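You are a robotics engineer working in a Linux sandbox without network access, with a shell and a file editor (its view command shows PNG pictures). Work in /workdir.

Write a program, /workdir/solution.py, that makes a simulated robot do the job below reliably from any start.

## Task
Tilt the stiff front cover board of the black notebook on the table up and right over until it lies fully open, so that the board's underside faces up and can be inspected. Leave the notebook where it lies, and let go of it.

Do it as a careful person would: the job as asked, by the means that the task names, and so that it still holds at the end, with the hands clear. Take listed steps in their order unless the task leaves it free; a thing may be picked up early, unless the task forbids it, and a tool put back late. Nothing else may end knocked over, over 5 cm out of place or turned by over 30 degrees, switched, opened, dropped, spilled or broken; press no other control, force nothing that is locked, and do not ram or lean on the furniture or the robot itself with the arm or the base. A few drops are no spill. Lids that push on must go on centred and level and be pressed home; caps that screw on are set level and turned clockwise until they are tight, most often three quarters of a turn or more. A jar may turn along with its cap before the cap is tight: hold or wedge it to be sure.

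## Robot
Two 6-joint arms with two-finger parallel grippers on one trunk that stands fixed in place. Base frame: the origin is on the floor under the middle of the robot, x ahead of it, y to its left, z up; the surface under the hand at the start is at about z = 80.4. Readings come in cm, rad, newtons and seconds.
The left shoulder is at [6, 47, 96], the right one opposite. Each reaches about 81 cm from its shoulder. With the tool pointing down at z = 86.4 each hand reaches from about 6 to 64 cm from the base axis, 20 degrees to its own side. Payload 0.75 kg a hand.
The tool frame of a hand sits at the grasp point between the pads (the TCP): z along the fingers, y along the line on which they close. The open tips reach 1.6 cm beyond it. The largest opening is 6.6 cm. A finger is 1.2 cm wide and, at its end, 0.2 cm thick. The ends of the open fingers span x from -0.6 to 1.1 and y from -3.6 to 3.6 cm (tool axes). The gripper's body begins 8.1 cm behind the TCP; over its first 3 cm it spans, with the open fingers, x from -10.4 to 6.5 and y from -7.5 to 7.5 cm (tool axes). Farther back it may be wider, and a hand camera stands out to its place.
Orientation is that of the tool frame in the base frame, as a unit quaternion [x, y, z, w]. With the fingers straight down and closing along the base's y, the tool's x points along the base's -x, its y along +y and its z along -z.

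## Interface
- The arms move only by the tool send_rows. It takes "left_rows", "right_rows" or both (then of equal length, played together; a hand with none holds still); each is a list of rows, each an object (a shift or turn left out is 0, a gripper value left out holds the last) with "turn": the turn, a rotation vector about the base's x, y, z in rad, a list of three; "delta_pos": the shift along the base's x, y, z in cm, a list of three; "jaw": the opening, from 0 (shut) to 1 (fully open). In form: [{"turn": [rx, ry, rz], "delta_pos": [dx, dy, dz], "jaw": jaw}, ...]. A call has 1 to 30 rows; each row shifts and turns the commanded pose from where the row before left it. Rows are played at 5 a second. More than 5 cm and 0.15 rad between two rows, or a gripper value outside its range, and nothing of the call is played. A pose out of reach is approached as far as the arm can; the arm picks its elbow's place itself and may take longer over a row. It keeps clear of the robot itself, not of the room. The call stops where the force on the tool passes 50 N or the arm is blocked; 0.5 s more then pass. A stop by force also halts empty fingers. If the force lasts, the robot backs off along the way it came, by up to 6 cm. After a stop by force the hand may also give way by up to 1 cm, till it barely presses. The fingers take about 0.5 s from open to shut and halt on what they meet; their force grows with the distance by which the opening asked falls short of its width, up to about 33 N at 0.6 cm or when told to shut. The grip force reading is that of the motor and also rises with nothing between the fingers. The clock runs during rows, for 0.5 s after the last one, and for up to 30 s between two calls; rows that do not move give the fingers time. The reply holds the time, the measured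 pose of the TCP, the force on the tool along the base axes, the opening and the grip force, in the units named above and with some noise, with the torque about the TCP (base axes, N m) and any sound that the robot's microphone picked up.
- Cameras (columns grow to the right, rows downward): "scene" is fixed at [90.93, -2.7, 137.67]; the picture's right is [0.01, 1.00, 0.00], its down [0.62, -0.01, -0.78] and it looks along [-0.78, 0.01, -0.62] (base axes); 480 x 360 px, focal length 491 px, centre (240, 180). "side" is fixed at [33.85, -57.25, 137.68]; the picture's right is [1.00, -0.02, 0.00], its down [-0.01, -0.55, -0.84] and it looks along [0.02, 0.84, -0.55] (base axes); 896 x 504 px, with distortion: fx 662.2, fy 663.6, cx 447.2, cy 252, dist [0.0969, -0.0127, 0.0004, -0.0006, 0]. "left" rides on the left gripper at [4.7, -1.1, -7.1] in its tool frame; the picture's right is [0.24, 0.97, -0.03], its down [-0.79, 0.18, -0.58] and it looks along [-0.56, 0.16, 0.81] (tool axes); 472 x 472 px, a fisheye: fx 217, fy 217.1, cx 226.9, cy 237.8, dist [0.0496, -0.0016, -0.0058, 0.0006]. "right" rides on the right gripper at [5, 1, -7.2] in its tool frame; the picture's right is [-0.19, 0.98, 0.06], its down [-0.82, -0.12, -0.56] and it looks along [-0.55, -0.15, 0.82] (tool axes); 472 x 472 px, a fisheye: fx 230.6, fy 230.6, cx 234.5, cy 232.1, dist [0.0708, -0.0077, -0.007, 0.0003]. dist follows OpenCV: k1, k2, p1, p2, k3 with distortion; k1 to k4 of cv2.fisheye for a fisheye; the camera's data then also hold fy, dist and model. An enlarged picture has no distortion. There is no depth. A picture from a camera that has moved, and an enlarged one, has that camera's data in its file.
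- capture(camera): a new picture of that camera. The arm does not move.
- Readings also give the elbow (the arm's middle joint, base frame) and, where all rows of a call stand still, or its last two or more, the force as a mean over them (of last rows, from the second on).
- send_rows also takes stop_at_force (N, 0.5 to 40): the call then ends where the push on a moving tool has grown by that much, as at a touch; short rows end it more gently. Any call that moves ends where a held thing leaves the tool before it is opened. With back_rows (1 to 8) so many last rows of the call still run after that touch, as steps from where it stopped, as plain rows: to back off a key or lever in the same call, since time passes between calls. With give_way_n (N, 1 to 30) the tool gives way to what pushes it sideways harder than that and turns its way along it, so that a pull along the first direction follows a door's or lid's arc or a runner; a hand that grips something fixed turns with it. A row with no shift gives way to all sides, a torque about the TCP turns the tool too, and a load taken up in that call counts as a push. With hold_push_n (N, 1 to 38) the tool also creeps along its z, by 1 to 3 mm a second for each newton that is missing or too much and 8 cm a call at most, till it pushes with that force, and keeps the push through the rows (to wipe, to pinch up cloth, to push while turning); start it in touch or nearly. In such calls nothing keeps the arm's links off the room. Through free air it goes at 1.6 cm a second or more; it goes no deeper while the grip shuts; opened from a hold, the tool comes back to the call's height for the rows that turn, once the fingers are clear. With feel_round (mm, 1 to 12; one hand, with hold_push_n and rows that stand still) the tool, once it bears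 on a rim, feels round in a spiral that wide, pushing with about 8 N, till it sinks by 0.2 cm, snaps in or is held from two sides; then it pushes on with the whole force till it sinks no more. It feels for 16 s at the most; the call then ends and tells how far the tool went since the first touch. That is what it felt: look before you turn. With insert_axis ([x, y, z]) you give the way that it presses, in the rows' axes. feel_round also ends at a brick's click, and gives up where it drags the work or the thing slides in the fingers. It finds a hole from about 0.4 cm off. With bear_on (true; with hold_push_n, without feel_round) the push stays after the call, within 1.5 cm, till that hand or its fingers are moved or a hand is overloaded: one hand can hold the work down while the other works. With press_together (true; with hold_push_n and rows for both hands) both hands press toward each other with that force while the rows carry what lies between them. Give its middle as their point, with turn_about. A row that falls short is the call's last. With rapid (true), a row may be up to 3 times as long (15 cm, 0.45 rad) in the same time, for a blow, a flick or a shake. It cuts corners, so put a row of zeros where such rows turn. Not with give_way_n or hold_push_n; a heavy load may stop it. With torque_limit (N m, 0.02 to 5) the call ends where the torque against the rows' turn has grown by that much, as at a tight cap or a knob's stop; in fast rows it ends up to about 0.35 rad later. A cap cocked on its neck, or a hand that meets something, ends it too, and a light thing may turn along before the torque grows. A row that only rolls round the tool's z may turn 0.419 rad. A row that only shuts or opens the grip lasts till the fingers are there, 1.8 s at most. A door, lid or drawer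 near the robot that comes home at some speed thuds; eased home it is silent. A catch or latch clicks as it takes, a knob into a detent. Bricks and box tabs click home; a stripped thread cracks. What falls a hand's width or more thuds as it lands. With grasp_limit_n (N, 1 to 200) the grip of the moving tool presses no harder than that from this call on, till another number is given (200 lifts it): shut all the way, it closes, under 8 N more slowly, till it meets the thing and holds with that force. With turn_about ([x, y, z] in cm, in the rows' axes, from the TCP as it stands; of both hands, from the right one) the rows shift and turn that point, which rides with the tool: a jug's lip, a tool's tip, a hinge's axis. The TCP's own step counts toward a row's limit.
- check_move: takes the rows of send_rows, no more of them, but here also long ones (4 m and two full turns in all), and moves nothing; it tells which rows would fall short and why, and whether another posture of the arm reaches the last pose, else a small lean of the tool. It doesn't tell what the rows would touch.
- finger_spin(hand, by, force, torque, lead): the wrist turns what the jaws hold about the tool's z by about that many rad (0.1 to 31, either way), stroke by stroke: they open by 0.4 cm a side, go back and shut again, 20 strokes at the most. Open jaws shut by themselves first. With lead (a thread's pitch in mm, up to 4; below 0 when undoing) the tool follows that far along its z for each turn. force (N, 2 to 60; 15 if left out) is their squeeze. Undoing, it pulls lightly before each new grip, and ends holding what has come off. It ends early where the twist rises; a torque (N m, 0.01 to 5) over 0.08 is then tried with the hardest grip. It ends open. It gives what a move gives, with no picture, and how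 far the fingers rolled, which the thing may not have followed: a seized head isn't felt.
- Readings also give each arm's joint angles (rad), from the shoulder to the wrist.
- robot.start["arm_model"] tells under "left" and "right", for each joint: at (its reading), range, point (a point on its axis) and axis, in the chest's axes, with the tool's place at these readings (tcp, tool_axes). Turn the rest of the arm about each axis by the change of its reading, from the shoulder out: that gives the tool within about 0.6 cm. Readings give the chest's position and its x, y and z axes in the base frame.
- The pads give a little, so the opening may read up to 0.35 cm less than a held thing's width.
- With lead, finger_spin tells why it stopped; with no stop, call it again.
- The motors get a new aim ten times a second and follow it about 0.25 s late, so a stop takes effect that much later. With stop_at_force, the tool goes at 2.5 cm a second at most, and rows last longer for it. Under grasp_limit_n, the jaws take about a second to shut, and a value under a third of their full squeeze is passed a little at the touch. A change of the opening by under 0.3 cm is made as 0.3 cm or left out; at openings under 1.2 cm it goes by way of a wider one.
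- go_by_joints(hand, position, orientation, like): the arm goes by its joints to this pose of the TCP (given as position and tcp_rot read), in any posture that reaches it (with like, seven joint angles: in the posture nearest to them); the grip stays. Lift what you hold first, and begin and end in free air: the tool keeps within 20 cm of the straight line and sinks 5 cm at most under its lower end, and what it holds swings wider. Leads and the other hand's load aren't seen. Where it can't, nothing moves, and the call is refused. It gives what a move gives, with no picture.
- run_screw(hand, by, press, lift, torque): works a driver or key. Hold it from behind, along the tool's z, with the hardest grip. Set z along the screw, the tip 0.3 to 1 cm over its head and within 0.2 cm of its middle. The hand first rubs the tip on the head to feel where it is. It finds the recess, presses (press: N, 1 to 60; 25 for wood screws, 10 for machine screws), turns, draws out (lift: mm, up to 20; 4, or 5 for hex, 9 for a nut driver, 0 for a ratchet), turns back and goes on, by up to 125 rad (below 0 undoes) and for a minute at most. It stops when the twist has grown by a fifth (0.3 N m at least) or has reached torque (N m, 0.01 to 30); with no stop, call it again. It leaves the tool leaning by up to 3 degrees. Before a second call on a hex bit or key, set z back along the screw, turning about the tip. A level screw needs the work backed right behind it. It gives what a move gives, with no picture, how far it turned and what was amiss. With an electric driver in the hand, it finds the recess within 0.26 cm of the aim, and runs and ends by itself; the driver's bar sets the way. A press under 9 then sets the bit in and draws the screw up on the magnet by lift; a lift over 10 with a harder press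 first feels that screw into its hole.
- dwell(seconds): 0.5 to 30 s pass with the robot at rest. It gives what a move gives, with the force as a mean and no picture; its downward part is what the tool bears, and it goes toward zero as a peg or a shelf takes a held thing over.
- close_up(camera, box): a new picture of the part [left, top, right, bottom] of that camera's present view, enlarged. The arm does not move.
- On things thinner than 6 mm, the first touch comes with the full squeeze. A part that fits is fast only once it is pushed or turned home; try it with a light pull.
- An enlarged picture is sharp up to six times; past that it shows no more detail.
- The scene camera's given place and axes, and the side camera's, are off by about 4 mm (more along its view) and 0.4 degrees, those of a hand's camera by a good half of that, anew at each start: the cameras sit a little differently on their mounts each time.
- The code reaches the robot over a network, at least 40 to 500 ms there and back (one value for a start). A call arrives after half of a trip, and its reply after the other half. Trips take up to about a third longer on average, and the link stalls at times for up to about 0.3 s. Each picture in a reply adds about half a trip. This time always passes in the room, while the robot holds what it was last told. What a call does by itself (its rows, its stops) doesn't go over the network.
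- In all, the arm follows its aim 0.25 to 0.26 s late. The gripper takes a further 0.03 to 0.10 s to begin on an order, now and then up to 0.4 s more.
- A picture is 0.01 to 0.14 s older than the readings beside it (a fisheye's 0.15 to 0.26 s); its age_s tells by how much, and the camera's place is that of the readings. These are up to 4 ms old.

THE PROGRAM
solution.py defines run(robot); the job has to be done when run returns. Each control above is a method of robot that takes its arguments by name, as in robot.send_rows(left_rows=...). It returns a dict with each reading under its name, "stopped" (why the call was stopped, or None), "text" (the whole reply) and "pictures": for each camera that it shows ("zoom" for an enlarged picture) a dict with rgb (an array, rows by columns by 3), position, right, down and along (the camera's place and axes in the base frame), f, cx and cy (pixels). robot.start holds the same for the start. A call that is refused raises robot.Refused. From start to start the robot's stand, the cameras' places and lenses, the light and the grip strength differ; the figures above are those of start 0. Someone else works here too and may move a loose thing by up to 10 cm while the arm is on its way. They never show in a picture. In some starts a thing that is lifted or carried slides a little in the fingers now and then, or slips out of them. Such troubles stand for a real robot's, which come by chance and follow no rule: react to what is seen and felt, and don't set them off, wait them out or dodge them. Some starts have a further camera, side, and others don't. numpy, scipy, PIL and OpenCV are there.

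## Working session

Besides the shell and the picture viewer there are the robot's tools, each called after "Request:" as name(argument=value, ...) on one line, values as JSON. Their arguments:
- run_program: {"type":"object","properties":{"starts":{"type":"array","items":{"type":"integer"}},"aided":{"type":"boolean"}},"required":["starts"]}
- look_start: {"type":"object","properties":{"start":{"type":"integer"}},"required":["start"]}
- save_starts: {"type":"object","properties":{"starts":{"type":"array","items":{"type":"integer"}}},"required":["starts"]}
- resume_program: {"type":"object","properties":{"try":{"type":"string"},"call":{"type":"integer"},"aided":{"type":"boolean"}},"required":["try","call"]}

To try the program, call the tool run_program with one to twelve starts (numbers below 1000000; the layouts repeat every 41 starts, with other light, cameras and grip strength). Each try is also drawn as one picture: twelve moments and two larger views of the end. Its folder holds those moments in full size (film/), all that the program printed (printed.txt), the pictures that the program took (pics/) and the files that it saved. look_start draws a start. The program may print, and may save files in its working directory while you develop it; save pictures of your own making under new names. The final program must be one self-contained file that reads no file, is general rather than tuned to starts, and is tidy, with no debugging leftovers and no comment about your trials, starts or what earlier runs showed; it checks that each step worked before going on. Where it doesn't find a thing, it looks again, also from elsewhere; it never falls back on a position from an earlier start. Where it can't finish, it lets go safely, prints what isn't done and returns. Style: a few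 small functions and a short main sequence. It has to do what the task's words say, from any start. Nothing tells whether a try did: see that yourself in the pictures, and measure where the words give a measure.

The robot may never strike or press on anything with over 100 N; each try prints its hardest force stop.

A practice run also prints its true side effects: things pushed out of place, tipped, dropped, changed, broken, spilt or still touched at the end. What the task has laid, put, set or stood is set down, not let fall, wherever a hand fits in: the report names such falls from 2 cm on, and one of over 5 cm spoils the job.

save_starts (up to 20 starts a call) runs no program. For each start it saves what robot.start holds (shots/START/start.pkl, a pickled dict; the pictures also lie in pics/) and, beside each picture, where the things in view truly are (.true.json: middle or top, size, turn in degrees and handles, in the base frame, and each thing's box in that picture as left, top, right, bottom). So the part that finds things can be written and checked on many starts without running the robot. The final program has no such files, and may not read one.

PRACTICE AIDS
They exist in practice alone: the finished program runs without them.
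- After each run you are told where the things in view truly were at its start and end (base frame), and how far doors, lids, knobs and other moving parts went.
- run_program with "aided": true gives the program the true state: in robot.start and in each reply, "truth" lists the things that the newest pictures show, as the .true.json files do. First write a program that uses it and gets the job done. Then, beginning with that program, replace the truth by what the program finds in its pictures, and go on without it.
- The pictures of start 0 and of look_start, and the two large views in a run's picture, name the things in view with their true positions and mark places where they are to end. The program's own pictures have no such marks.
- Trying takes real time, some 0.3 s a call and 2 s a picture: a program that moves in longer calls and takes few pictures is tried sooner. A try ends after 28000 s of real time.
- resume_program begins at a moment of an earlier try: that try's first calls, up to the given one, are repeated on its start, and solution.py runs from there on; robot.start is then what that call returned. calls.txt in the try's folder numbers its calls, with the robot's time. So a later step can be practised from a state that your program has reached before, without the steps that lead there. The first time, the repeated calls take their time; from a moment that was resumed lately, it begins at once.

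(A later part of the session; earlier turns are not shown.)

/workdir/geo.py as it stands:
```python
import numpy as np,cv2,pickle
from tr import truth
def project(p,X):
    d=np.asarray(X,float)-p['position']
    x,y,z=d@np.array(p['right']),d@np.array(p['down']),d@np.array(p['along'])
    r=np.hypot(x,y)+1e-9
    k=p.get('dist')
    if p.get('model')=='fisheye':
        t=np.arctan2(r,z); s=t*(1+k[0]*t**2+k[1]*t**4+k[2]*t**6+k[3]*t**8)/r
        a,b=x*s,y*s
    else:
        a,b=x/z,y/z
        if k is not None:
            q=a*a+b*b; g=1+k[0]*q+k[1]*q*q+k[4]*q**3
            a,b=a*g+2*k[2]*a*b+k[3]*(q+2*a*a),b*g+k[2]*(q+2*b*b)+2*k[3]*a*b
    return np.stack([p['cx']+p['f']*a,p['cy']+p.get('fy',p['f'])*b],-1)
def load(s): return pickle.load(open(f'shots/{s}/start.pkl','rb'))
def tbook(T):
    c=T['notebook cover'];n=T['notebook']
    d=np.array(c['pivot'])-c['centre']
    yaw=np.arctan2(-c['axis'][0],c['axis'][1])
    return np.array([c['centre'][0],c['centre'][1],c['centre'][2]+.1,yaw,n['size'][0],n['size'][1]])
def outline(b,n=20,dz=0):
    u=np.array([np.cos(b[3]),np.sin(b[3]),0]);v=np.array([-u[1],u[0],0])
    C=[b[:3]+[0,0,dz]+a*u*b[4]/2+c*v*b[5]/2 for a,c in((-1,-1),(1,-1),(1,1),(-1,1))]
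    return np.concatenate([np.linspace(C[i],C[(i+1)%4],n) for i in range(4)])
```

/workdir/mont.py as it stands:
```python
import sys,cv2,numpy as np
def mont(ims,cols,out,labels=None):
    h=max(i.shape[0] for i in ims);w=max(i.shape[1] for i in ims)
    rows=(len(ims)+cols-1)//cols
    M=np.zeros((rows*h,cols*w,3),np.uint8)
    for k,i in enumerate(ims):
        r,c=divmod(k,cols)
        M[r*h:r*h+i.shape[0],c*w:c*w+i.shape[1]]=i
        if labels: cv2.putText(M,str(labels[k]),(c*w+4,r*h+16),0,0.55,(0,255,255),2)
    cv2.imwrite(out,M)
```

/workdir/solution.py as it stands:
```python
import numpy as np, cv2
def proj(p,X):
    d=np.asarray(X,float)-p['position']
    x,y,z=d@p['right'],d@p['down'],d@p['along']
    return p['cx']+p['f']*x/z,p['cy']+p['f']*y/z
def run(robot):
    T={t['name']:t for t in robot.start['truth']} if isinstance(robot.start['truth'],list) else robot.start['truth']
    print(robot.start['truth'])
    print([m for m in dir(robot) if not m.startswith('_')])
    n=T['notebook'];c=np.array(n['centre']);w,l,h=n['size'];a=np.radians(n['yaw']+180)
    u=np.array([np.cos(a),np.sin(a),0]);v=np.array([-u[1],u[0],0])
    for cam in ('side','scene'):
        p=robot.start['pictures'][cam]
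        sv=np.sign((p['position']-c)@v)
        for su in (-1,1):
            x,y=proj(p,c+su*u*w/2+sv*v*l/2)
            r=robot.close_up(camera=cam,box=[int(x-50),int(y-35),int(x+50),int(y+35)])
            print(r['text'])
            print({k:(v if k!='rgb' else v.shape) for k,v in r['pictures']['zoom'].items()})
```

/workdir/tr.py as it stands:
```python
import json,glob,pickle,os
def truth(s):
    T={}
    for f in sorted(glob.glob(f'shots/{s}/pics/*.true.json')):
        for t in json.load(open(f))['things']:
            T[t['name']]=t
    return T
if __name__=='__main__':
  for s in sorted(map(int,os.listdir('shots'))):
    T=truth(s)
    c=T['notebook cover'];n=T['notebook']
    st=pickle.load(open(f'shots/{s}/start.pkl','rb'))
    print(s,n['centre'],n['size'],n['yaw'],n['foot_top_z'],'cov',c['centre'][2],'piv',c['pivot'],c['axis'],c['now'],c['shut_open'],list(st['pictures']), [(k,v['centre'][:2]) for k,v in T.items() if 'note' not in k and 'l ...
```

View /workdir/my/h.png

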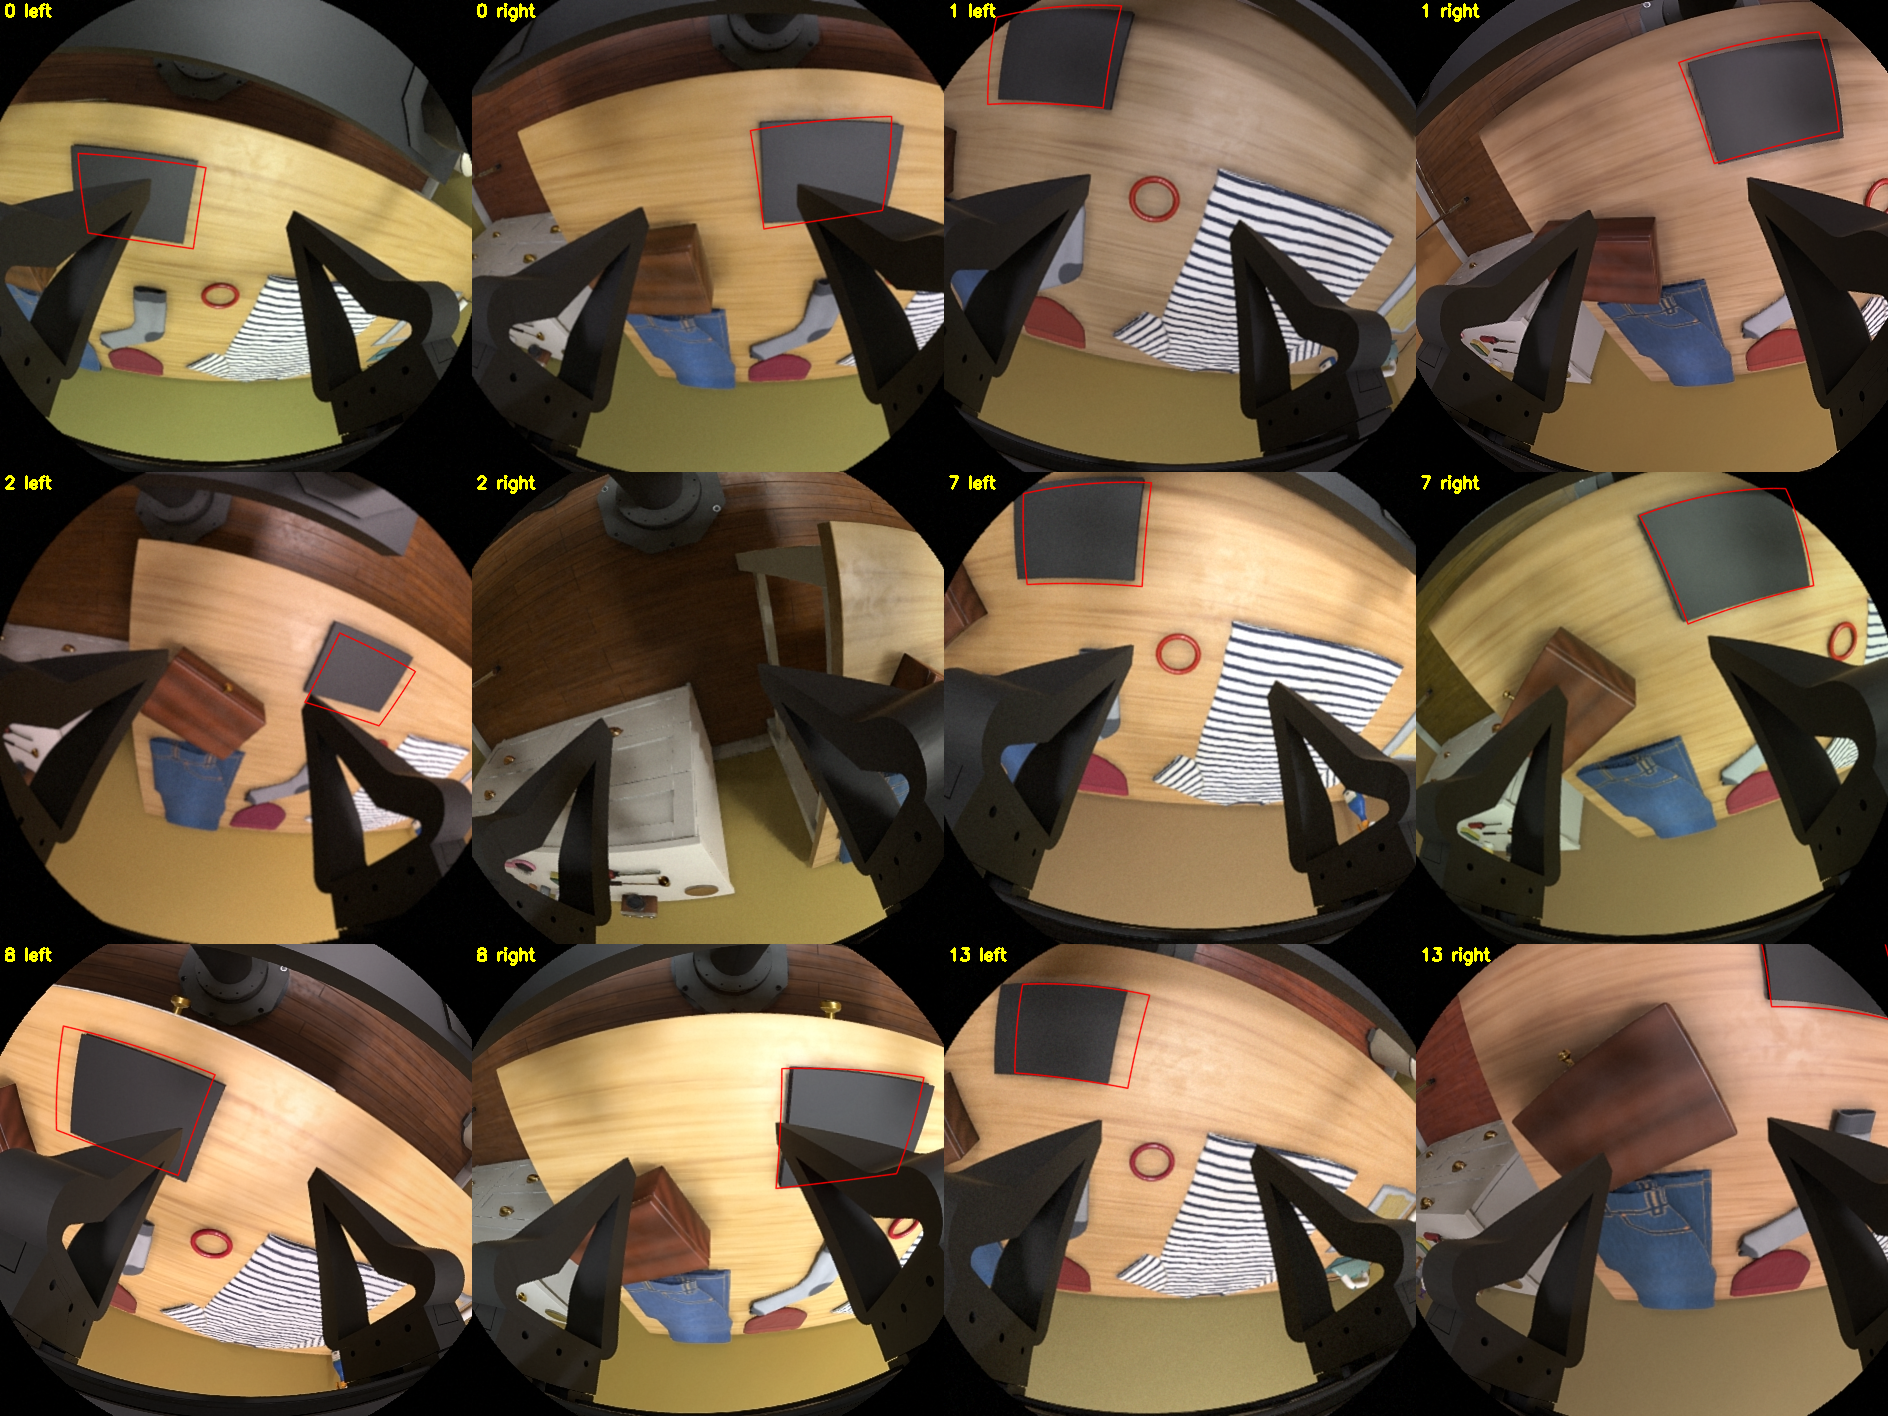

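```bash
cd /workdir; cat > kin.py <<'E'
import numpy as np
from scipy.spatial.transform import Rotation as Rot
from scipy.optimize import least_squares
def rv(v): return Rot.from_rotvec(v).as_matrix()
def fk(m,q,chest=np.array([0,0,96.]),pts=False):
    R=np.eye(3);t=np.zeros(3);P=[]
    for a,p,q0,qq in zip(m['axis'],m['point'],m['at'],q):
        P.append(R@p+t+chest)
        r=rv(np.array(a)*(qq-q0)); t=t+R@(p-r@p); R=R@r
    out=(R@m['tcp']+t+chest,R@np.array(m['tool_axes']).T)
    return out+(np.array(P),) if pts else out
def ik(m,p,R,q0):
    idx=[0,1,3,4,5,6];rg=np.array(m['range'])[idx]
    def full(x): return np.insert(x,2,0)
    def f(x):
        a,b=fk(m,full(x)); return np.r_[a-p,20*Rot.from_matrix(b@R.T).as_rotvec()]
    r=least_squares(f,np.clip(np.array(q0)[idx],rg[:,0]+1e-3,rg[:,1]-1e-3),bounds=rg.T,max_nfev=30)
    return full(r.x),np.linalg.norm(r.fun)
E
python3 -c "
from kin import *
from geo import *
np.set_printoptions(precision=2,suppress=True,linewidth=150)
for s,hand,sd in [(0,'left',1),(7,'left',1),(11,'left',1),(2,'left',1),(2,'left',-1)]:
    st=load(s);b=tbook(truth(s));m=st['arm_model'][hand];q=m['at']
    u=np.array([np.cos(b[3]),np.sin(b[3]),0]);v=np.array([-u[1],u[0],0]);w=np.array([0,0,1.])
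    H=b[:3]+u*b[4]/2+sd*v*b[5]/2
    print(s,hand,sd)
    for th,al in [(0,80),(0,60),(0,35),(30,35),(60,35),(90,40),(120,45),(150,50),(180,50)]:
        t,a=np.radians([th,al]);z=-sd*v*np.cos(a)-w*np.sin(a);x=-u;R=np.c_[x,np.cross(z,x),z]@rv([0,0,-sd*t])
        p=H+10*(-u*np.cos(t)+w*np.sin(t))
        q,e=ik(m,p,R,q);print(th,al,q,round(e,2),fk(m,q,pts=True)[2][5])
"
```

```text
0 left 1
0 80 [0.82 0.55 0.   1.62 0.15 0.84 0.76] 0.0 [ 37.2   13.77 101.38]
0 60 [0.71 0.48 0.   1.85 0.76 0.56 0.15] 0.0 [36.94 20.28 99.01]
0 35 [ 0.59  0.55  0.    2.03  1.72  0.74 -0.87] 0.0 [36.69 26.66 93.16]
30 35 [ 0.56  0.44  0.    1.98  1.53  0.74 -0.11] 0.0 [38.03 26.71 98.16]
60 35 [0.51 0.43 0.   1.83 1.33 0.8  0.63] 0.0 [ 41.68  26.86 101.82]
90 40 [0.48 0.51 0.   1.58 1.06 0.87 1.43] 0.0 [ 46.71  26.   104.54]
120 45 [0.45 0.66 0.   1.31 0.87 0.95 2.13] 0.0 [ 51.75  25.03 104.48]
150 50 [0.44 0.83 0.   1.07 0.74 1.01 2.76] 0.0 [ 55.45  23.89 102.  ]
180 50 [0.41 0.92 0.   1.12 0.89 0.9  3.05] 1.82 [55.7  25.34 95.83]
7 left 1
0 80 [0.98 0.5  0.   2.   0.17 0.49 0.94] 0.0 [27.08 15.89 95.27]
0 60 [ 0.88  0.47  0.    2.22  1.58  0.28 -0.53] 0.0 [26.36 22.36 92.9 ]
0 35 [ 0.75  0.63  0.    2.37  2.35  0.85 -1.44] 0.0 [25.65 28.7  87.06]
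30 35 [ 0.71  0.44  0.    2.38  2.18  0.75 -0.73] 0.0 [26.99 28.85 92.06]
60 35 [0.62 0.35 0.   2.29 1.9  0.7  0.06] 0.0 [30.62 29.26 95.71]
90 40 [0.55 0.36 0.   2.11 1.52 0.65 0.94] 0.0 [35.7  28.76 98.43]
120 45 [0.5  0.47 0.   1.91 1.25 0.66 1.7 ] 0.0 [40.79 28.14 98.37]
150 50 [0.47 0.61 0.   1.74 1.08 0.66 2.36] 0.0 [44.56 27.27 95.89]
180 50 [0.46 0.76 0.   1.68 1.16 0.63 2.76] 0.0 [45.89 27.41 90.9 ]
11 left 1
0 80 [0.81 0.81 0.   1.11 0.15 1.11 0.63] 0.0 [ 43.33   7.98 101.78]
0 60 [0.71 0.72 0.   1.38 0.6  0.83 0.22] 0.0 [44.12 14.45 99.4 ]
0 35 [ 0.59  0.75  0.    1.56  1.34  0.85 -0.51] 0.0 [44.89 20.78 93.56]
30 35 [0.58 0.68 0.   1.5  1.23 0.9  0.19] 0.0 [46.22 20.62 98.56]
60 35 [0.55 0.71 0.   1.29 1.1  0.99 0.89] 0.0 [ 49.85  20.18 102.22]
90 40 [0.53 0.88 0.   0.88 0.89 1.14 1.69] 0.0 [ 54.69  18.53 104.94]
120 45 [0.52 1.22 0.   0.22 0.73 1.35 2.47] 1.09 [ 58.16  17.41 104.58]
150 50 [0.52 1.22 0.   0.32 0.65 1.22 2.95] 3.72 [ 58.31  17.19 101.66]
180 50 [0.48 1.19 0.   0.62 0.88 0.98 3.05] 6.38 [58.46 19.58 94.33]
2 left 1
0 80 [-0.82  0.68  0.    1.54  0.14  1.05 -0.89] 0.0 [38.22 81.65 97.48]
0 60 [-0.91  0.87  0.    1.26  0.32  1.45 -1.01] 0.0 [38.15 88.17 95.11]
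0 35 [-0.98  1.19  0.    0.81  0.53  1.96 -0.98] 0.0 [38.09 94.54 89.26]
30 35 [-0.96  1.12  0.    0.76  0.57  2.04 -0.38] 0.0 [39.43 94.56 94.26]
60 35 [-0.91  1.22  0.    0.44  0.68  2.19  0.35] 0.19 [42.91 94.44 97.99]
90 40 [-0.84  1.22  0.    0.33  0.68  2.12  0.97] 1.96 [ 46.05  91.97 101.14]
120 45 [-0.78  1.22  0.    0.32  0.63  1.97  1.51] 3.9 [ 48.87  89.29 101.41]
150 50 [-0.73  1.22  0.    0.39  0.56  1.79  2.  ] 5.19 [51.05 86.92 99.34]
180 50 [-0.71  1.22  0.    0.53  0.54  1.62  2.47] 6.31 [51.34 85.9  95.29]
2 left -1
0 80 [-0.19  0.35  0.    2.18 -0.31  0.6   0.08] 0.0 [38.5  53.11 97.48]
0 60 [ 0.01  0.41  0.    2.2  -0.84  0.73  0.72] 0.0 [38.57 46.59 95.1 ]
0 35 [ 0.2   0.61  0.    2.15 -1.13  1.08  1.15] 0.0 [38.63 40.21 89.26]
30 35 [ 0.2   0.48  0.    2.12 -1.07  1.16  0.46] 0.0 [39.97 40.22 94.25]
60 35 [ 0.18  0.45  0.    1.97 -1.02  1.24 -0.24] 0.0 [43.63 40.26 97.91]
90 40 [ 0.13  0.5   0.    1.75 -0.93  1.25 -0.95] 0.0 [ 48.61  41.37 100.63]
120 45 [ 0.09  0.63  0.    1.51 -0.84  1.25 -1.61] 0.0 [ 53.59  42.6  100.58]
150 50 [ 0.06  0.78  0.    1.31 -0.75  1.22 -2.22] 0.0 [57.23 43.92 98.1 ]
180 50 [ 0.06  0.92  0.    1.23 -0.77  1.18 -2.7 ] 0.0 [58.57 43.94 93.11]
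```

```bash
cd /workdir; cat > lib0.py <<'E'
import numpy as np, cv2, pickle
from scipy.spatial.transform import Rotation as Rot
np.set_printoptions(precision=2,suppress=True,linewidth=170)
def rv(v): return Rot.from_rotvec(v).as_matrix()
def lg(R): return Rot.from_matrix(R).as_rotvec()
class Arm:
    def __init__(s,robot,hand):
        s.robot,s.hand=robot,hand;s.read(robot.start);s.cp,s.cR=s.p.copy(),s.R.copy();s.log=[]
    def read(s,r):
        s.r=r;s.p=np.array(r[s.hand+'_position']);s.R=Rot.from_quat(r[s.hand+'_tcp_rot']).as_matrix();s.F=np.array(r[s.hand+'_wrist_force'])
    def path(s,poses,step=3,ang=.12,hold=0,tag='',**kw):
        rows=[]
        for p,R,jaw in poses:
            d=p-s.cp;t=lg(R@s.cR.T);n=int(max(1,np.ceil(np.linalg.norm(d)/step),np.ceil(np.linalg.norm(t)/ang)))
            row={'delta_pos':(d/n).tolist(),'turn':(t/n).tolist()}
            if jaw is not None: row['jaw']=float(jaw)
            rows+=[row]*n;s.cp,s.cR=p.copy(),R.copy()
        rows+=[{'delta_pos':[0,0,0]}]*hold
        for i in range(0,len(rows),30):
            s.read(s.robot.send_rows(**{s.hand+'_rows':rows[i:i+30]},**kw))
        s.show(tag)
    def show(s,tag):
        T={t['name']:t for t in s.r.get('truth',[])}
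        c=T.get('notebook cover',{});n=T.get('notebook',{})
        print(tag,s.r['time_s'],'cmd',s.cp,'err',s.p-s.cp,np.degrees(lg(s.R@s.cR.T)).round(1),'F',s.F,'w',s.r[s.hand+'_grip_width'],s.r['stopped'],'|',c.get('now'),c.get('pivot'),n.get('yaw'),list(s.r['pictures']))
    def go(s,p,R,jaw=None,**kw): s.path([(np.array(p,float),R,jaw)],**kw)
def tbook(r):
    T={t['name']:t for t in r['truth']}
    c=T['notebook cover'];n=T['notebook']
    yaw=np.arctan2(-c['axis'][0],c['axis'][1])
    return np.array([c['centre'][0],c['centre'][1],c['centre'][2]+.1,yaw,n['size'][0],n['size'][1]]),n['foot_top_z'][0]
def proj(p,X):
    d=np.asarray(X,float)-p['position']
    x,y,z=d@p['right'],d@p['down'],d@p['along']
    return p['cx']+p['f']*x/z,p['cy']+p['f']*y/z
def zoom(robot,cam,X,h=40):
    p=robot.start['pictures'][cam];x,y=proj(p,X);H,W=p['rgb'].shape[:2]
    x=np.clip(x,h*W/H,W-h*W/H);y=np.clip(y,h,H-h)
    return robot.close_up(camera=cam,box=[int(x-h*W/H),int(y-h),int(x+h*W/H),int(y+h)])
E
cat lib0.py > solution.py; cat >> solution.py <<'E'
def run(robot):
    b,zt=tbook(robot.start);A=Arm(robot,'left');B=Arm(robot,'right')
    B.go([30,-30,108],B.R)
    u=np.array([np.cos(b[3]),np.sin(b[3]),0]);v=np.array([-u[1],u[0],0]);w=np.array([0,0,1.])
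    H=b[:3]+u*b[4]/2+v*b[5]/2
    a=np.radians(35);z=-v*np.cos(a)-w*np.sin(a);x=-u;R=np.c_[x,np.cross(z,x),z]
    tip=np.array([0.25,3.4,1.6])
    E=H-u*(b[4]-3);E[2]=zt
    A.go(E+v*3+w*12-R@tip,R,tag='hover');print(A.r['text'])
    robot.capture(camera='left')
    A.go(E+v*2+w*4-R@tip,R,tag='low');robot.capture(camera='left');zoom(robot,'scene',E)
    for h in [3,2.5,2,1.5,1,.5,0,-.5,-1,-1.5,-1,-.5,0,.2,.4,.6,.8,1,1.2,1.4,2]:
        A.go(E+v*2+w*h-R@tip,R,tag=f'h{h}',hold=2)
        if h in(-1.5,2): robot.capture(camera='left');zoom(robot,'scene',E)
E
```

```text
(no output)
```

Request:
run_program(starts=[0], aided=true)

```text
start 0: the program ran to its end; ended at 34 s after 33 calls; force stops 0; side effects: none; picture: runs/005_start0/film.png
truly, at the start (base frame, cm): notebook cover middle [40.0, -0.1, 81.6], turned to -0.0 degrees (shut 0.0, open 180.0); notebook middle [40.0, -0.1, 81.0], turned -177.0 degrees; jewelry box lid middle [57.6, -31.5, 87.4], turned to -0.0 degrees (shut 0.0, open 102.0); jewelry box middle [57.7, -31.5, 83.5], turned 97.0 degrees; red bangle middle [60.7, 21.4, 81.1], turned 93.0 degrees
truly, at the end (base frame, cm): notebook cover middle [40.0, -0.1, 81.6], turned to -0.0 degrees (shut 0.0, open 180.0); notebook middle [40.0, -0.1, 81.0], turned -177.0 degrees; red bangle middle [60.7, 21.4, 81.1], turned 93.0 degrees; jewelry box lid middle [57.6, -31.5, 87.4], turned to -0.0 degrees (shut 0.0, open 102.0); jewelry box middle [57.7, -31.5, 83.5], turned 97.0 degrees
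truly, parts that move: notebook cover turns from 0 (shut) to 180 (open) degrees: -0 at the start, -0 to -0 on the way, -0 at the end; jewelry box lid turns from 0 (shut) to 102 (open) degrees: -0 at the start, -0 to -0 on the way, -0 at the end
7, 0.2, 81.5] -177.0 []
h1.5 11.5 cmd [35.03 11.57 85.6 ] err [0.06 0.22 0.6 ] [-0.9  0.1  0.7] F [1.1 1.4 5.3] w 6.61 None | -0.0 [47.7, 0.2, 81.5] -177.0 []
h1 12.8 cmd [35.03 11.57 85.1 ] err [0.12 0.2  0.61] [-0.8 -0.   0.7] F [ 2.  -1.4  5. ] w 6.61 None | -0.0 [47.7, 0.2, 81.5] -177.0 []
h0.5 14.0 cmd [35.03 11.57 84.6 ] err [0.09 0.14 0.63] [-0.8 -0.3  0.7] F [ 3.6 -1.4  5.6] w 6.61 None | -0.0 [47.7, 0.2, 81.5] -177.0 []
h0 15.3 cmd [35.03 11.57 84.1 ] err [0.13 0.19 0.65] [-0.8 -0.1  0.7] F [ 4.1 -1.6  6. ] w 6.61 None | -0.0 [47.7, 0.2, 81.5] -177.0 []
h-0.5 16.5 cmd [35.03 11.57 83.6 ] err [0.  0.2 0.6] [-0.7 -0.1  0.8] F [ 3.  -0.6  5.7] w 6.61 None | -0.0 [47.7, 0.2, 81.5] -177.0 []
h-1 17.8 cmd [35.03 11.57 83.1 ] err [0.06 0.2  0.88] [-0.9 -0.1  0.7] F [1.8 1.8 9.9] w 6.57 None | -0.0 [47.7, 0.2, 81.5] -177.0 []
h-1.5 19.0 cmd [35.03 11.57 82.6 ] err [0.09 0.23 1.34] [-1.5 -0.   0.9] F [-3.   9.  19.3] w 6.54 None | -0.0 [47.7, 0.2, 81.5] -177.0 []
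h-1 20.7 cmd [35.03 11.57 83.1 ] err [0.08 0.25 0.83] [-1.4  0.1  1.1] F [0.9 4.1 6.8] w 6.5 None | -0.0 [47.7, 0.2, 81.5] -177.0 []
h-0.5 21.9 cmd [35.03 11.57 83.6 ] err [0.05 0.25 0.35] [-0.9  0.2  1.1] F [ 1.   0.5 -2.1] w 6.5 None | -0.0 [47.7, 0.2, 81.5] -177.0 []
h0 23.1 cmd [35.03 11.57 84.1 ] err [-0.09  0.35 -0.14] [-0.4  0.6  0.9] F [ 3.7 -1.5 -5. ] w 6.54 None | -0.0 [47.7, 0.2, 81.5] -177.0 []
h0.2 24.4 cmd [35.03 11.57 84.3 ] err [-0.15  0.38 -0.34] [-0.2  0.8  0.8] F [ 5.8 -2.3 -7. ] w 6.57 None | -0.0 [47.7, 0.2, 81.5] -177.0 []
h0.4 25.6 cmd [35.03 11.57 84.5 ] err [-0.2   0.36 -0.51] [-0.2  0.9  0.6] F [ 5.2 -2.6 -7.5] w 6.57 None | -0.0 [47.7, 0.2, 81.5] -177.0 []
h0.6 26.9 cmd [35.03 11.57 84.7 ] err [-0.24  0.38 -0.71] [0.1 1.1 0.8] F [ 7.  -3.6 -9.4] w 6.57 None | -0.0 [47.7, 0.2, 81.5] -177.0 []
h0.8 28.1 cmd [35.03 11.57 84.9 ] err [-0.33  0.44 -0.89] [0.2 1.3 0.5] F [ 6.9 -3.  -9.6] w 6.61 None | -0.0 [47.7, 0.2, 81.5] -177.0 []
h1 29.4 cmd [35.03 11.57 85.1 ] err [-0.35  0.44 -0.84] [0.2 1.3 0.5] F [ 6.6 -3.7 -9.5] w 6.61 None | -0.0 [47.7, 0.2, 81.5] -177.0 []
h1.2 30.6 cmd [35.03 11.57 85.3 ] err [-0.35  0.45 -0.91] [0.2 1.3 0.5] F [  7.2  -4.1 -10.6] w 6.61 None | -0.0 [47.7, 0.2, 81.5] -177.0 []
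h1.4 31.9 cmd [35.03 11.57 85.5 ] err [-0.29  0.41 -0.83] [0.2 1.2 0.6] F [  9.1  -4.3 -10.1] w 6.61 None | -0.0 [47.7, 0.2, 81.5] -177.0 []
h2 33.1 cmd [35.03 11.57 86.1 ] err [-0.34  0.43 -0.85] [0.3 1.3 0.7] F [ 7.5 -3.4 -9.7] w 6.61 None | -0.0 [47.7, 0.2, 81.5] -177.0 []
```

```bash
cd /workdir; head -40 runs/005_start0/printed.txt; ls runs/005_start0/pics; python3 -c "
from mont import *
import glob
F=[f for f in sorted(glob.glob('runs/005_start0/pics/*.png')) if '/000' not in f]
mont([np.uint8(255*(cv2.imread(f)/255.)**0.7) for f in F],4,'my/z.png',[f.split('/')[-1] for f in F])"
```

```text
 1.8 cmd [ 30. -30. 108.] err [0.18 0.53 0.07] [0.2 0.  0.1] F [9.6 8.6 4. ] w 6.61 None | -0.0 [47.7, 0.2, 81.5] -177.0 []
hover 4.3 cmd [34.99 12.57 96.1 ] err [-0.05  0.1   0.71] [-0.4 -0.6  0.3] F [ 1.  -2.9  5.4] w 6.61 None | -0.0 [47.7, 0.2, 81.5] -177.0 []
time_s: 4.3
left_position: [34.94, 12.67, 96.81]
left_tcp_rot: [-0.018, 0.885, -0.465, 0.015]
left_wrist_force: [1.0, -2.9, 5.4]
left_moment: [0.18, -0.21, 0.27]
left_grip_width: 6.61
left_grasp_force: 0.0
left_joint angles: [0.567, 0.093, 0.0, 2.089, 1.295, 0.771, -0.307]
left_elbow: [13.31, 42.3, 125.29]
right_position: [30.16, -29.57, 108.06]
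right_tcp_rot: [0.0, 1.0, -0.002, -0.004]
right_wrist_force: [9.7, 8.3, 4.4]
right_moment: [0.3, -0.28, -0.06]
right_grip_width: 6.61
right_grasp_force: 0.1
right_joint angles: [0.623, -0.195, 0.0, 1.717, 0.003, 1.628, 0.621]
right_elbow: [6.0, -47.01, 126.58]
left joints allow a turn about the tool's z of: [2.618, -3.316]
chest position: [0.01, -0.02, 96.0]
chest axes: [[1.0, 0.0, 0.0], [0.0, 1.0, 0.0], [0.0, 0.0, 1.0]]
low 5.7 cmd [35.03 11.57 88.1 ] err [0.05 0.36 0.64] [-0.9 -0.3  0.4] F [ 3.8 -2.4  4.6] w 6.61 None | -0.0 [47.7, 0.2, 81.5] -177.0 []
h3 7.4 cmd [35.03 11.57 87.1 ] err [0.14 0.28 0.62] [-0.9 -0.2  0.6] F [ 3.4 -1.1  5.5] w 6.61 None | -0.0 [47.7, 0.2, 81.5] -177.0 []
h2.5 8.6 cmd [35.03 11.57 86.6 ] err [0.11 0.24 0.6 ] [-0.9 -0.2  0.6] F [ 4.7 -1.1  6. ] w 6.61 None | -0.0 [47.7, 0.2, 81.5] -177.0 []
h2 9.9 cmd [35.03 11.57 86.1 ] err [0.09 0.17 0.74] [-0.9 -0.2  0.6] F [ 3.7 -0.8  6. ] w 6.61 None | -0.0 [47.7, 0.2, 81.5] -177.0 []
h1.5 11.5 cmd [35.03 11.57 85.6 ] err [0.06 0.22 0.6 ] [-0.9  0.1  0.7] F [1.1 1.4 5.3] w 6.61 None | -0.0 [47.7, 0.2, 81.5] -177.0 []
h1 12.8 cmd [35.03 11.57 85.1 ] err [0.12 0.2  0.61] [-0.8 -0.   0.7] F [ 2.  -1.4  5. ] w 6.61 None | -0.0 [47.7, 0.2, 81.5] -177.0 []
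h0.5 14.0 cmd [35.03 11.57 84.6 ] err [0.09 0.14 0.63] [-0.8 -0.3  0.7] F [ 3.6 -1.4  5.6] w 6.61 None | -0.0 [47.7, 0.2, 81.5] -177.0 []
h0 15.3 cmd [35.03 11.57 84.1 ] err [0.13 0.19 0.65] [-0.8 -0.1  0.7] F [ 4.1 -1.6  6. ] w 6.61 None | -0.0 [47.7, 0.2, 81.5] -177.0 []
h-0.5 16.5 cmd [35.03 11.57 83.6 ] err [0.  0.2 0.6] [-0.7 -0.1  0.8] F [ 3.  -0.6  5.7] w 6.61 None | -0.0 [47.7, 0.2, 81.5] -177.0 []
h-1 17.8 cmd [35.03 11.57 83.1 ] err [0.06 0.2  0.88] [-0.9 -0.1  0.7] F [1.8 1.8 9.9] w 6.57 None | -0.0 [47.7, 0.2, 81.5] -177.0 []
h-1.5 19.0 cmd [35.03 11.57 82.6 ] err [0.09 0.23 1.34] [-1.5 -0.   0.9] F [-3.   9.  19.3] w 6.54 None | -0.0 [47.7, 0.2, 81.5] -177.0 []
h-1 20.7 cmd [35.03 11.57 83.1 ] err [0.08 0.25 0.83] [-1.4  0.1  1.1] F [0.9 4.1 6.8] w 6.5 None | -0.0 [47.7, 0.2, 81.5] -177.0 []
h-0.5 21.9 cmd [35.03 11.57 83.6 ] err [0.05 0.25 0.35] [-0.9  0.2  1.1] F [ 1.   0.5 -2.1] w 6.5 None | -0.0 [47.7, 0.2, 81.5] -177.0 []
h0 23.1 cmd [35.03 11.57 84.1 ] err [-0.09  0.35 -0.14] [-0.4  0.6  0.9] F [ 3.7 -1.5 -5. ] w 6.54 None | -0.0 [47.7, 0.2, 81.5] -177.0 []
h0.2 24.4 cmd [35.03 11.57 84.3 ] err [-0.15  0.38 -0.34] [-0.2  0.8  0.8] F [ 5.8 -2.3 -7. ] w 6.57 None | -0.0 [47.7, 0.2, 81.5] -177.0 []
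h0.4 25.6 cmd [35.03 11.57 84.5 ] err [-0.2   0.36 -0.51] [-0.2  0.9  0.6] F [ 5.2 -2.6 -7.5] w 6.57 None | -0.0 [47.7, 0.2, 81.5] -177.0 []
h0.6 26.9 cmd [35.03 11.57 84.7 ] err [-0.24  0.38 -0.71] [0.1 1.1 0.8] F [ 7.  -3.6 -9.4] w 6.57 None | -0.0 [47.7, 0.2, 81.5] -177.0 []
h0.8 28.1 cmd [35.03 11.57 84.9 ] err [-0.33  0.44 -0.89] [0.2 1.3 0.5] F [ 6.9 -3.  -9.6] w 6.61 None | -0.0 [47.7, 0.2, 81.5] -177.0 []
000_left.json
000_left.png
000_right.json
000_right.png
000_scene.json
000_scene.png
000_side.json
000_side.png
003_left.json
003_left.png
006_left.json
006_left.png
007_zoom.json
007_zoom.png
011_left.json
011_left.png
012_zoom.json
012_zoom.png
022_left.json
022_left.png
023_zoom.json
023_zoom.png
037_left.json
037_left.png
038_zoom.json
038_zoom.png
```

View /workdir/my/z.png

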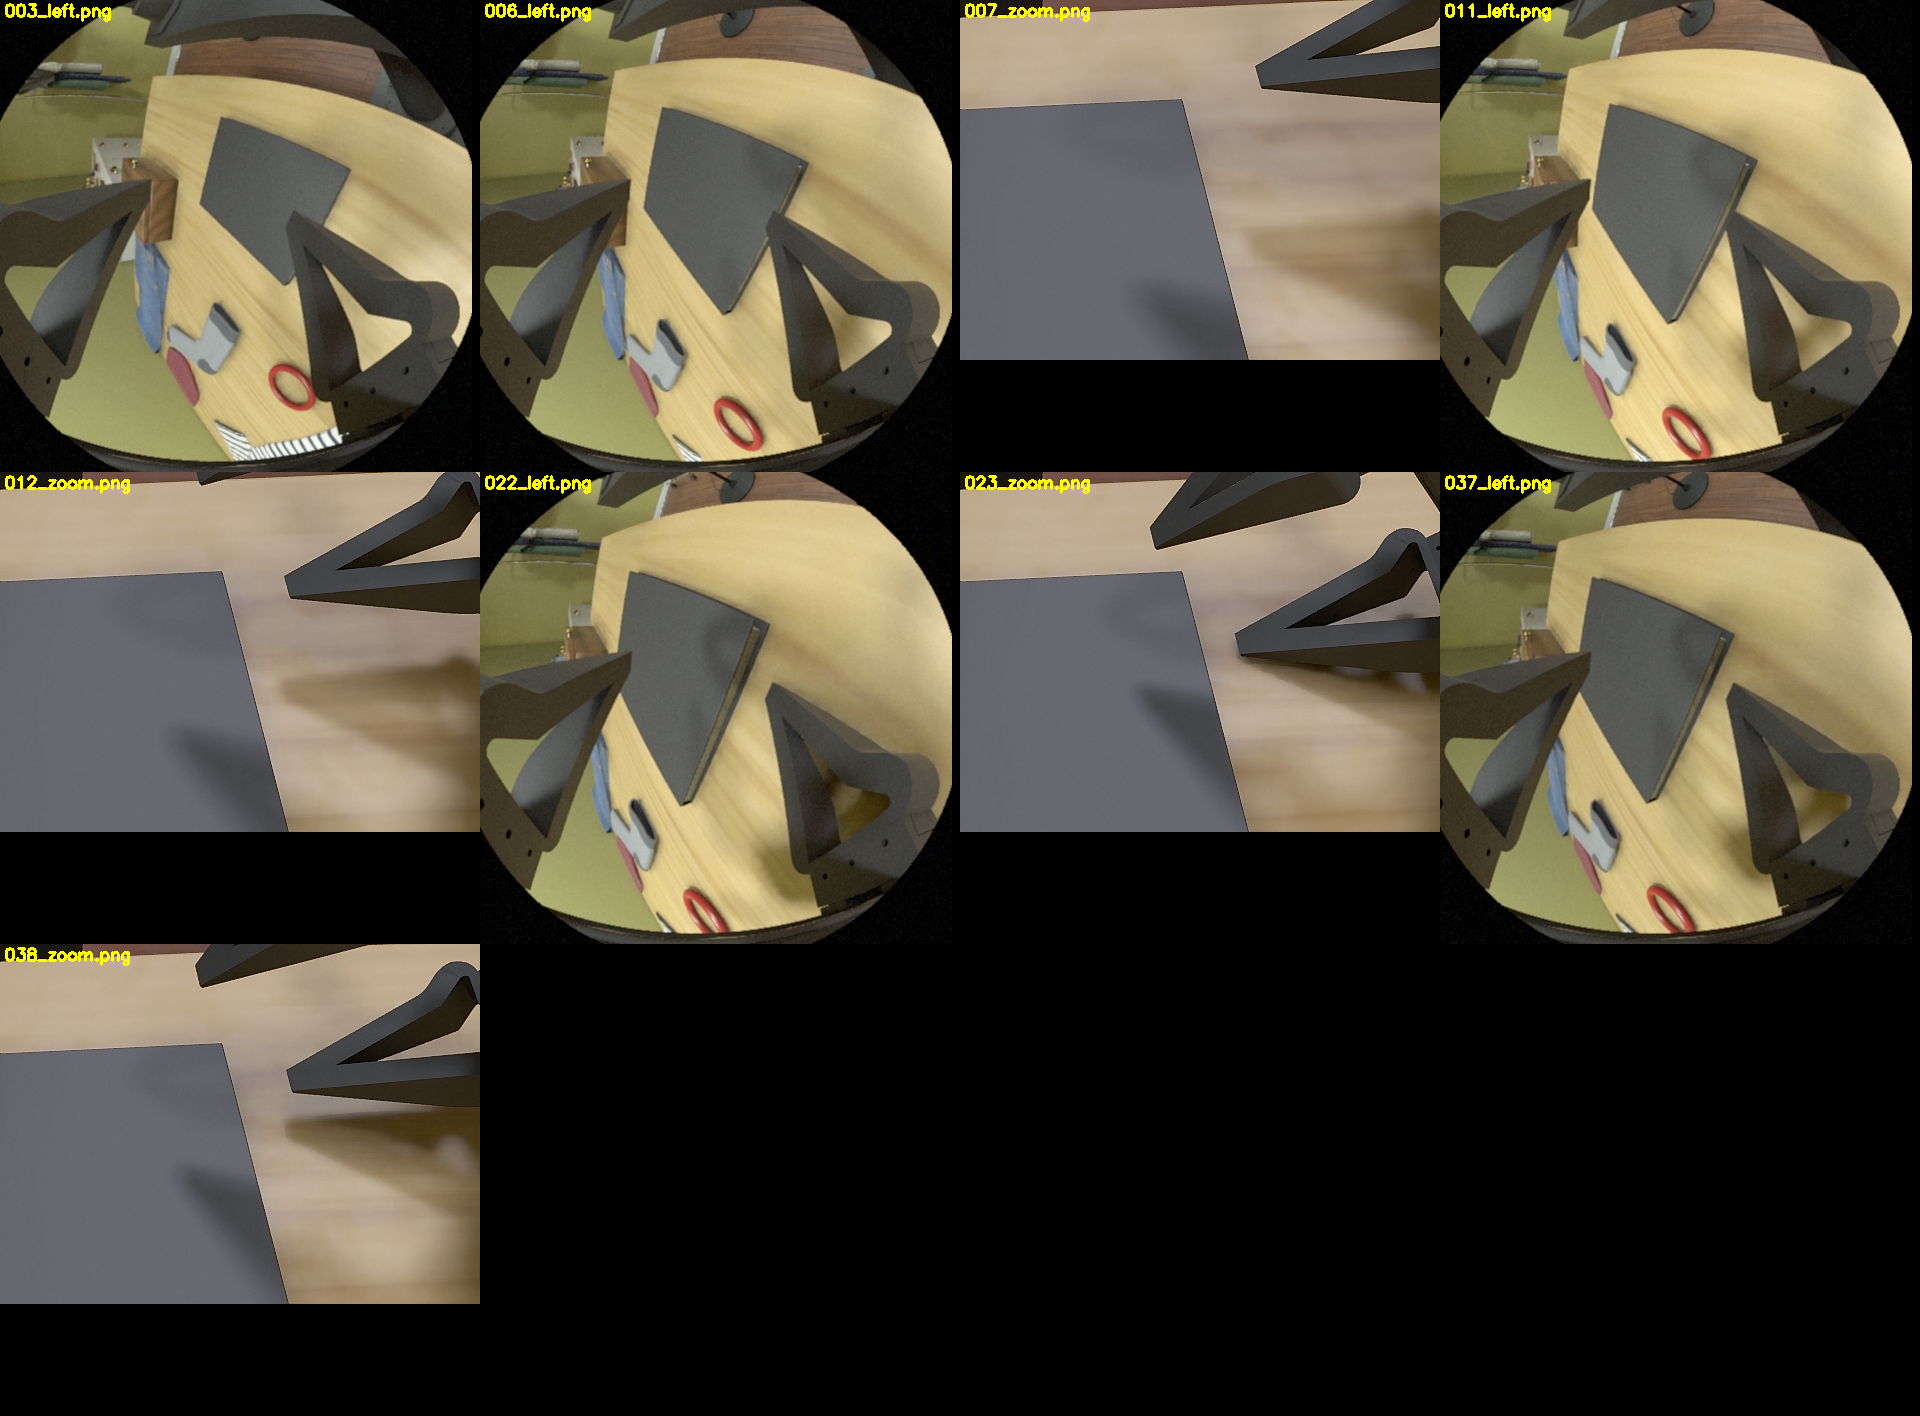

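View /workdir/runs/005_start0/film.png

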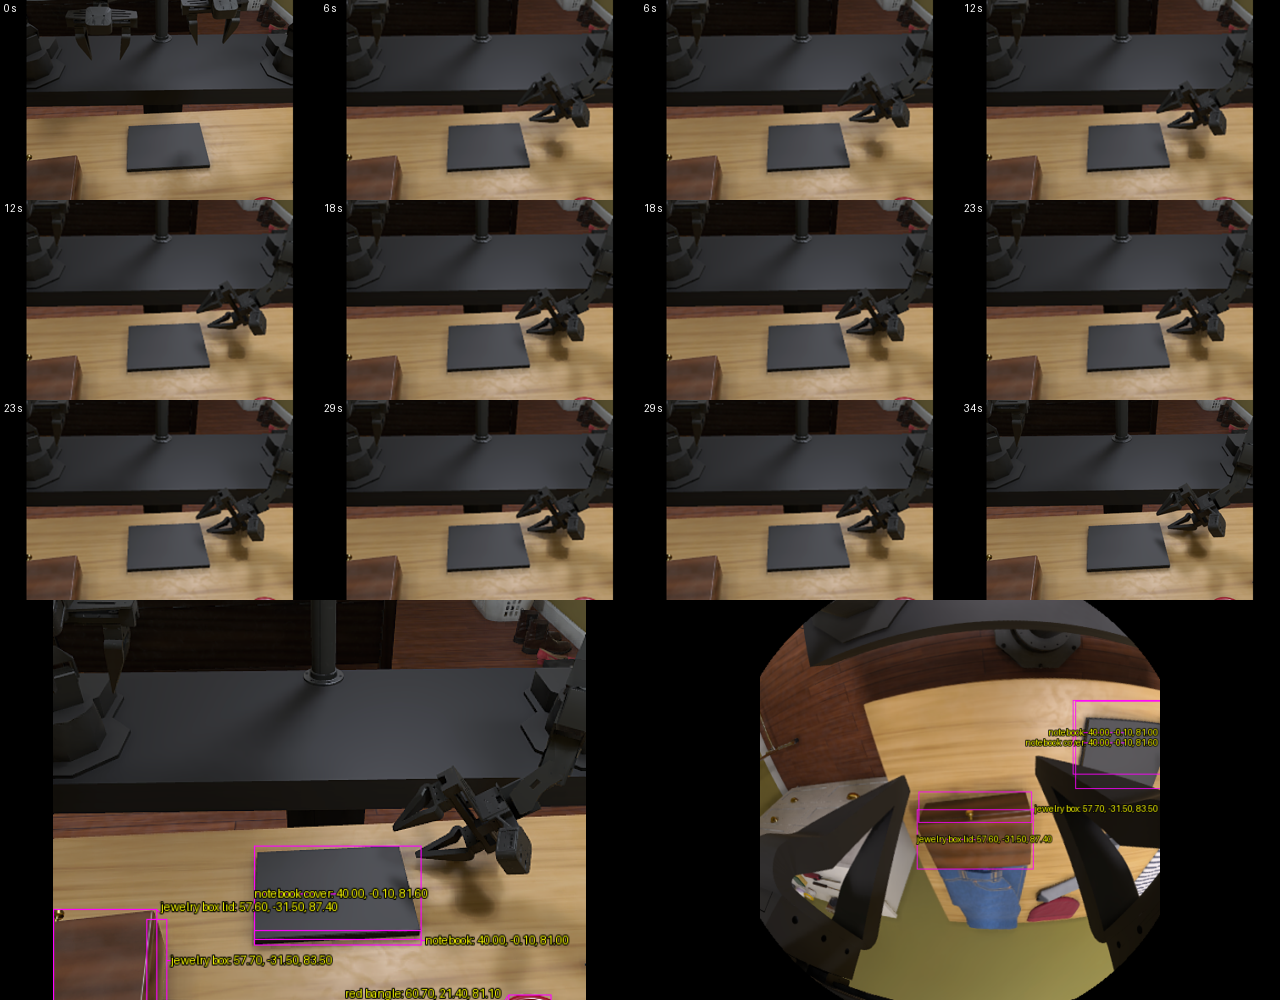

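```bash
cd /workdir; cat lib0.py > solution.py; cat >> solution.py <<'E'
tip=np.array([0.25,3.4,1.6])
def servo(A,T,R,tol=.08,n=12,tag=''):
    for i in range(n):
        e=T-(A.p+A.R@tip)
        if np.abs(e).max()<tol: break
        A.go(A.cp+e,R,step=.5,tag=f'{tag} e={e}')
def run(robot):
    b,zt=tbook(robot.start);A=Arm(robot,'left');B=Arm(robot,'right')
    B.go([30,-30,108],B.R)
    u=np.array([np.cos(b[3]),np.sin(b[3]),0]);v=np.array([-u[1],u[0],0]);w=np.array([0,0,1.])
    H=b[:3]+u*b[4]/2+v*b[5]/2
    def ori(al,t):
        a=np.radians(al);z=-v*np.cos(a)-w*np.sin(a);x=-u;return np.c_[x,np.cross(z,x),z]@rv([0,0,-t])
    R=ori(35,0)
    r=b[4]-3
    E=H-u*r;E[2]=zt
    A.go(E+v*3+w*12-R@tip,R,tag='hover')
    A.go(E+v*1.5+w*1-R@tip,R,tag='low')
    servo(A,E+v*1+w*.4,R,tag='pre');zoom(robot,'scene',E);robot.close_up(camera='left',box=[230,150,350,270])
    servo(A,E-v*.3+w*.4,R,tag='in');zoom(robot,'scene',E);robot.close_up(camera='left',box=[230,150,350,270])
    servo(A,E-v*.4+w*1.5,R,tag='up',tol=.15);zoom(robot,'scene',E);robot.close_up(camera='left',box=[230,150,350,270])
    servo(A,E-v*2+w*2,R,tag='deep',tol=.3);zoom(robot,'scene',E);robot.capture(camera='left')
    for th in range(20,181,10):
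        t=np.radians(th);R=ori(np.interp(th,[0,90,180],[35,40,45]),t*0.95)
        A.go(H-v*.7+np.interp(th,[20,90],[r,r])*(-u*np.cos(t)+w*np.sin(t))+w*np.interp(th,[20,60],[2.5,0]),R,jaw=np.interp(th,[20,60],[1,.3]),step=1,tag=f'th{th}')
        if th%40==20: robot.capture(camera='left');robot.capture(camera='scene')
    A.go(A.cp+v*5,R,step=.5,tag='out');robot.capture(camera='scene')
    A.go(A.cp+w*15,R,tag='up');robot.capture(camera='scene');robot.capture(camera='left')
E
```

```text
(no output)
```

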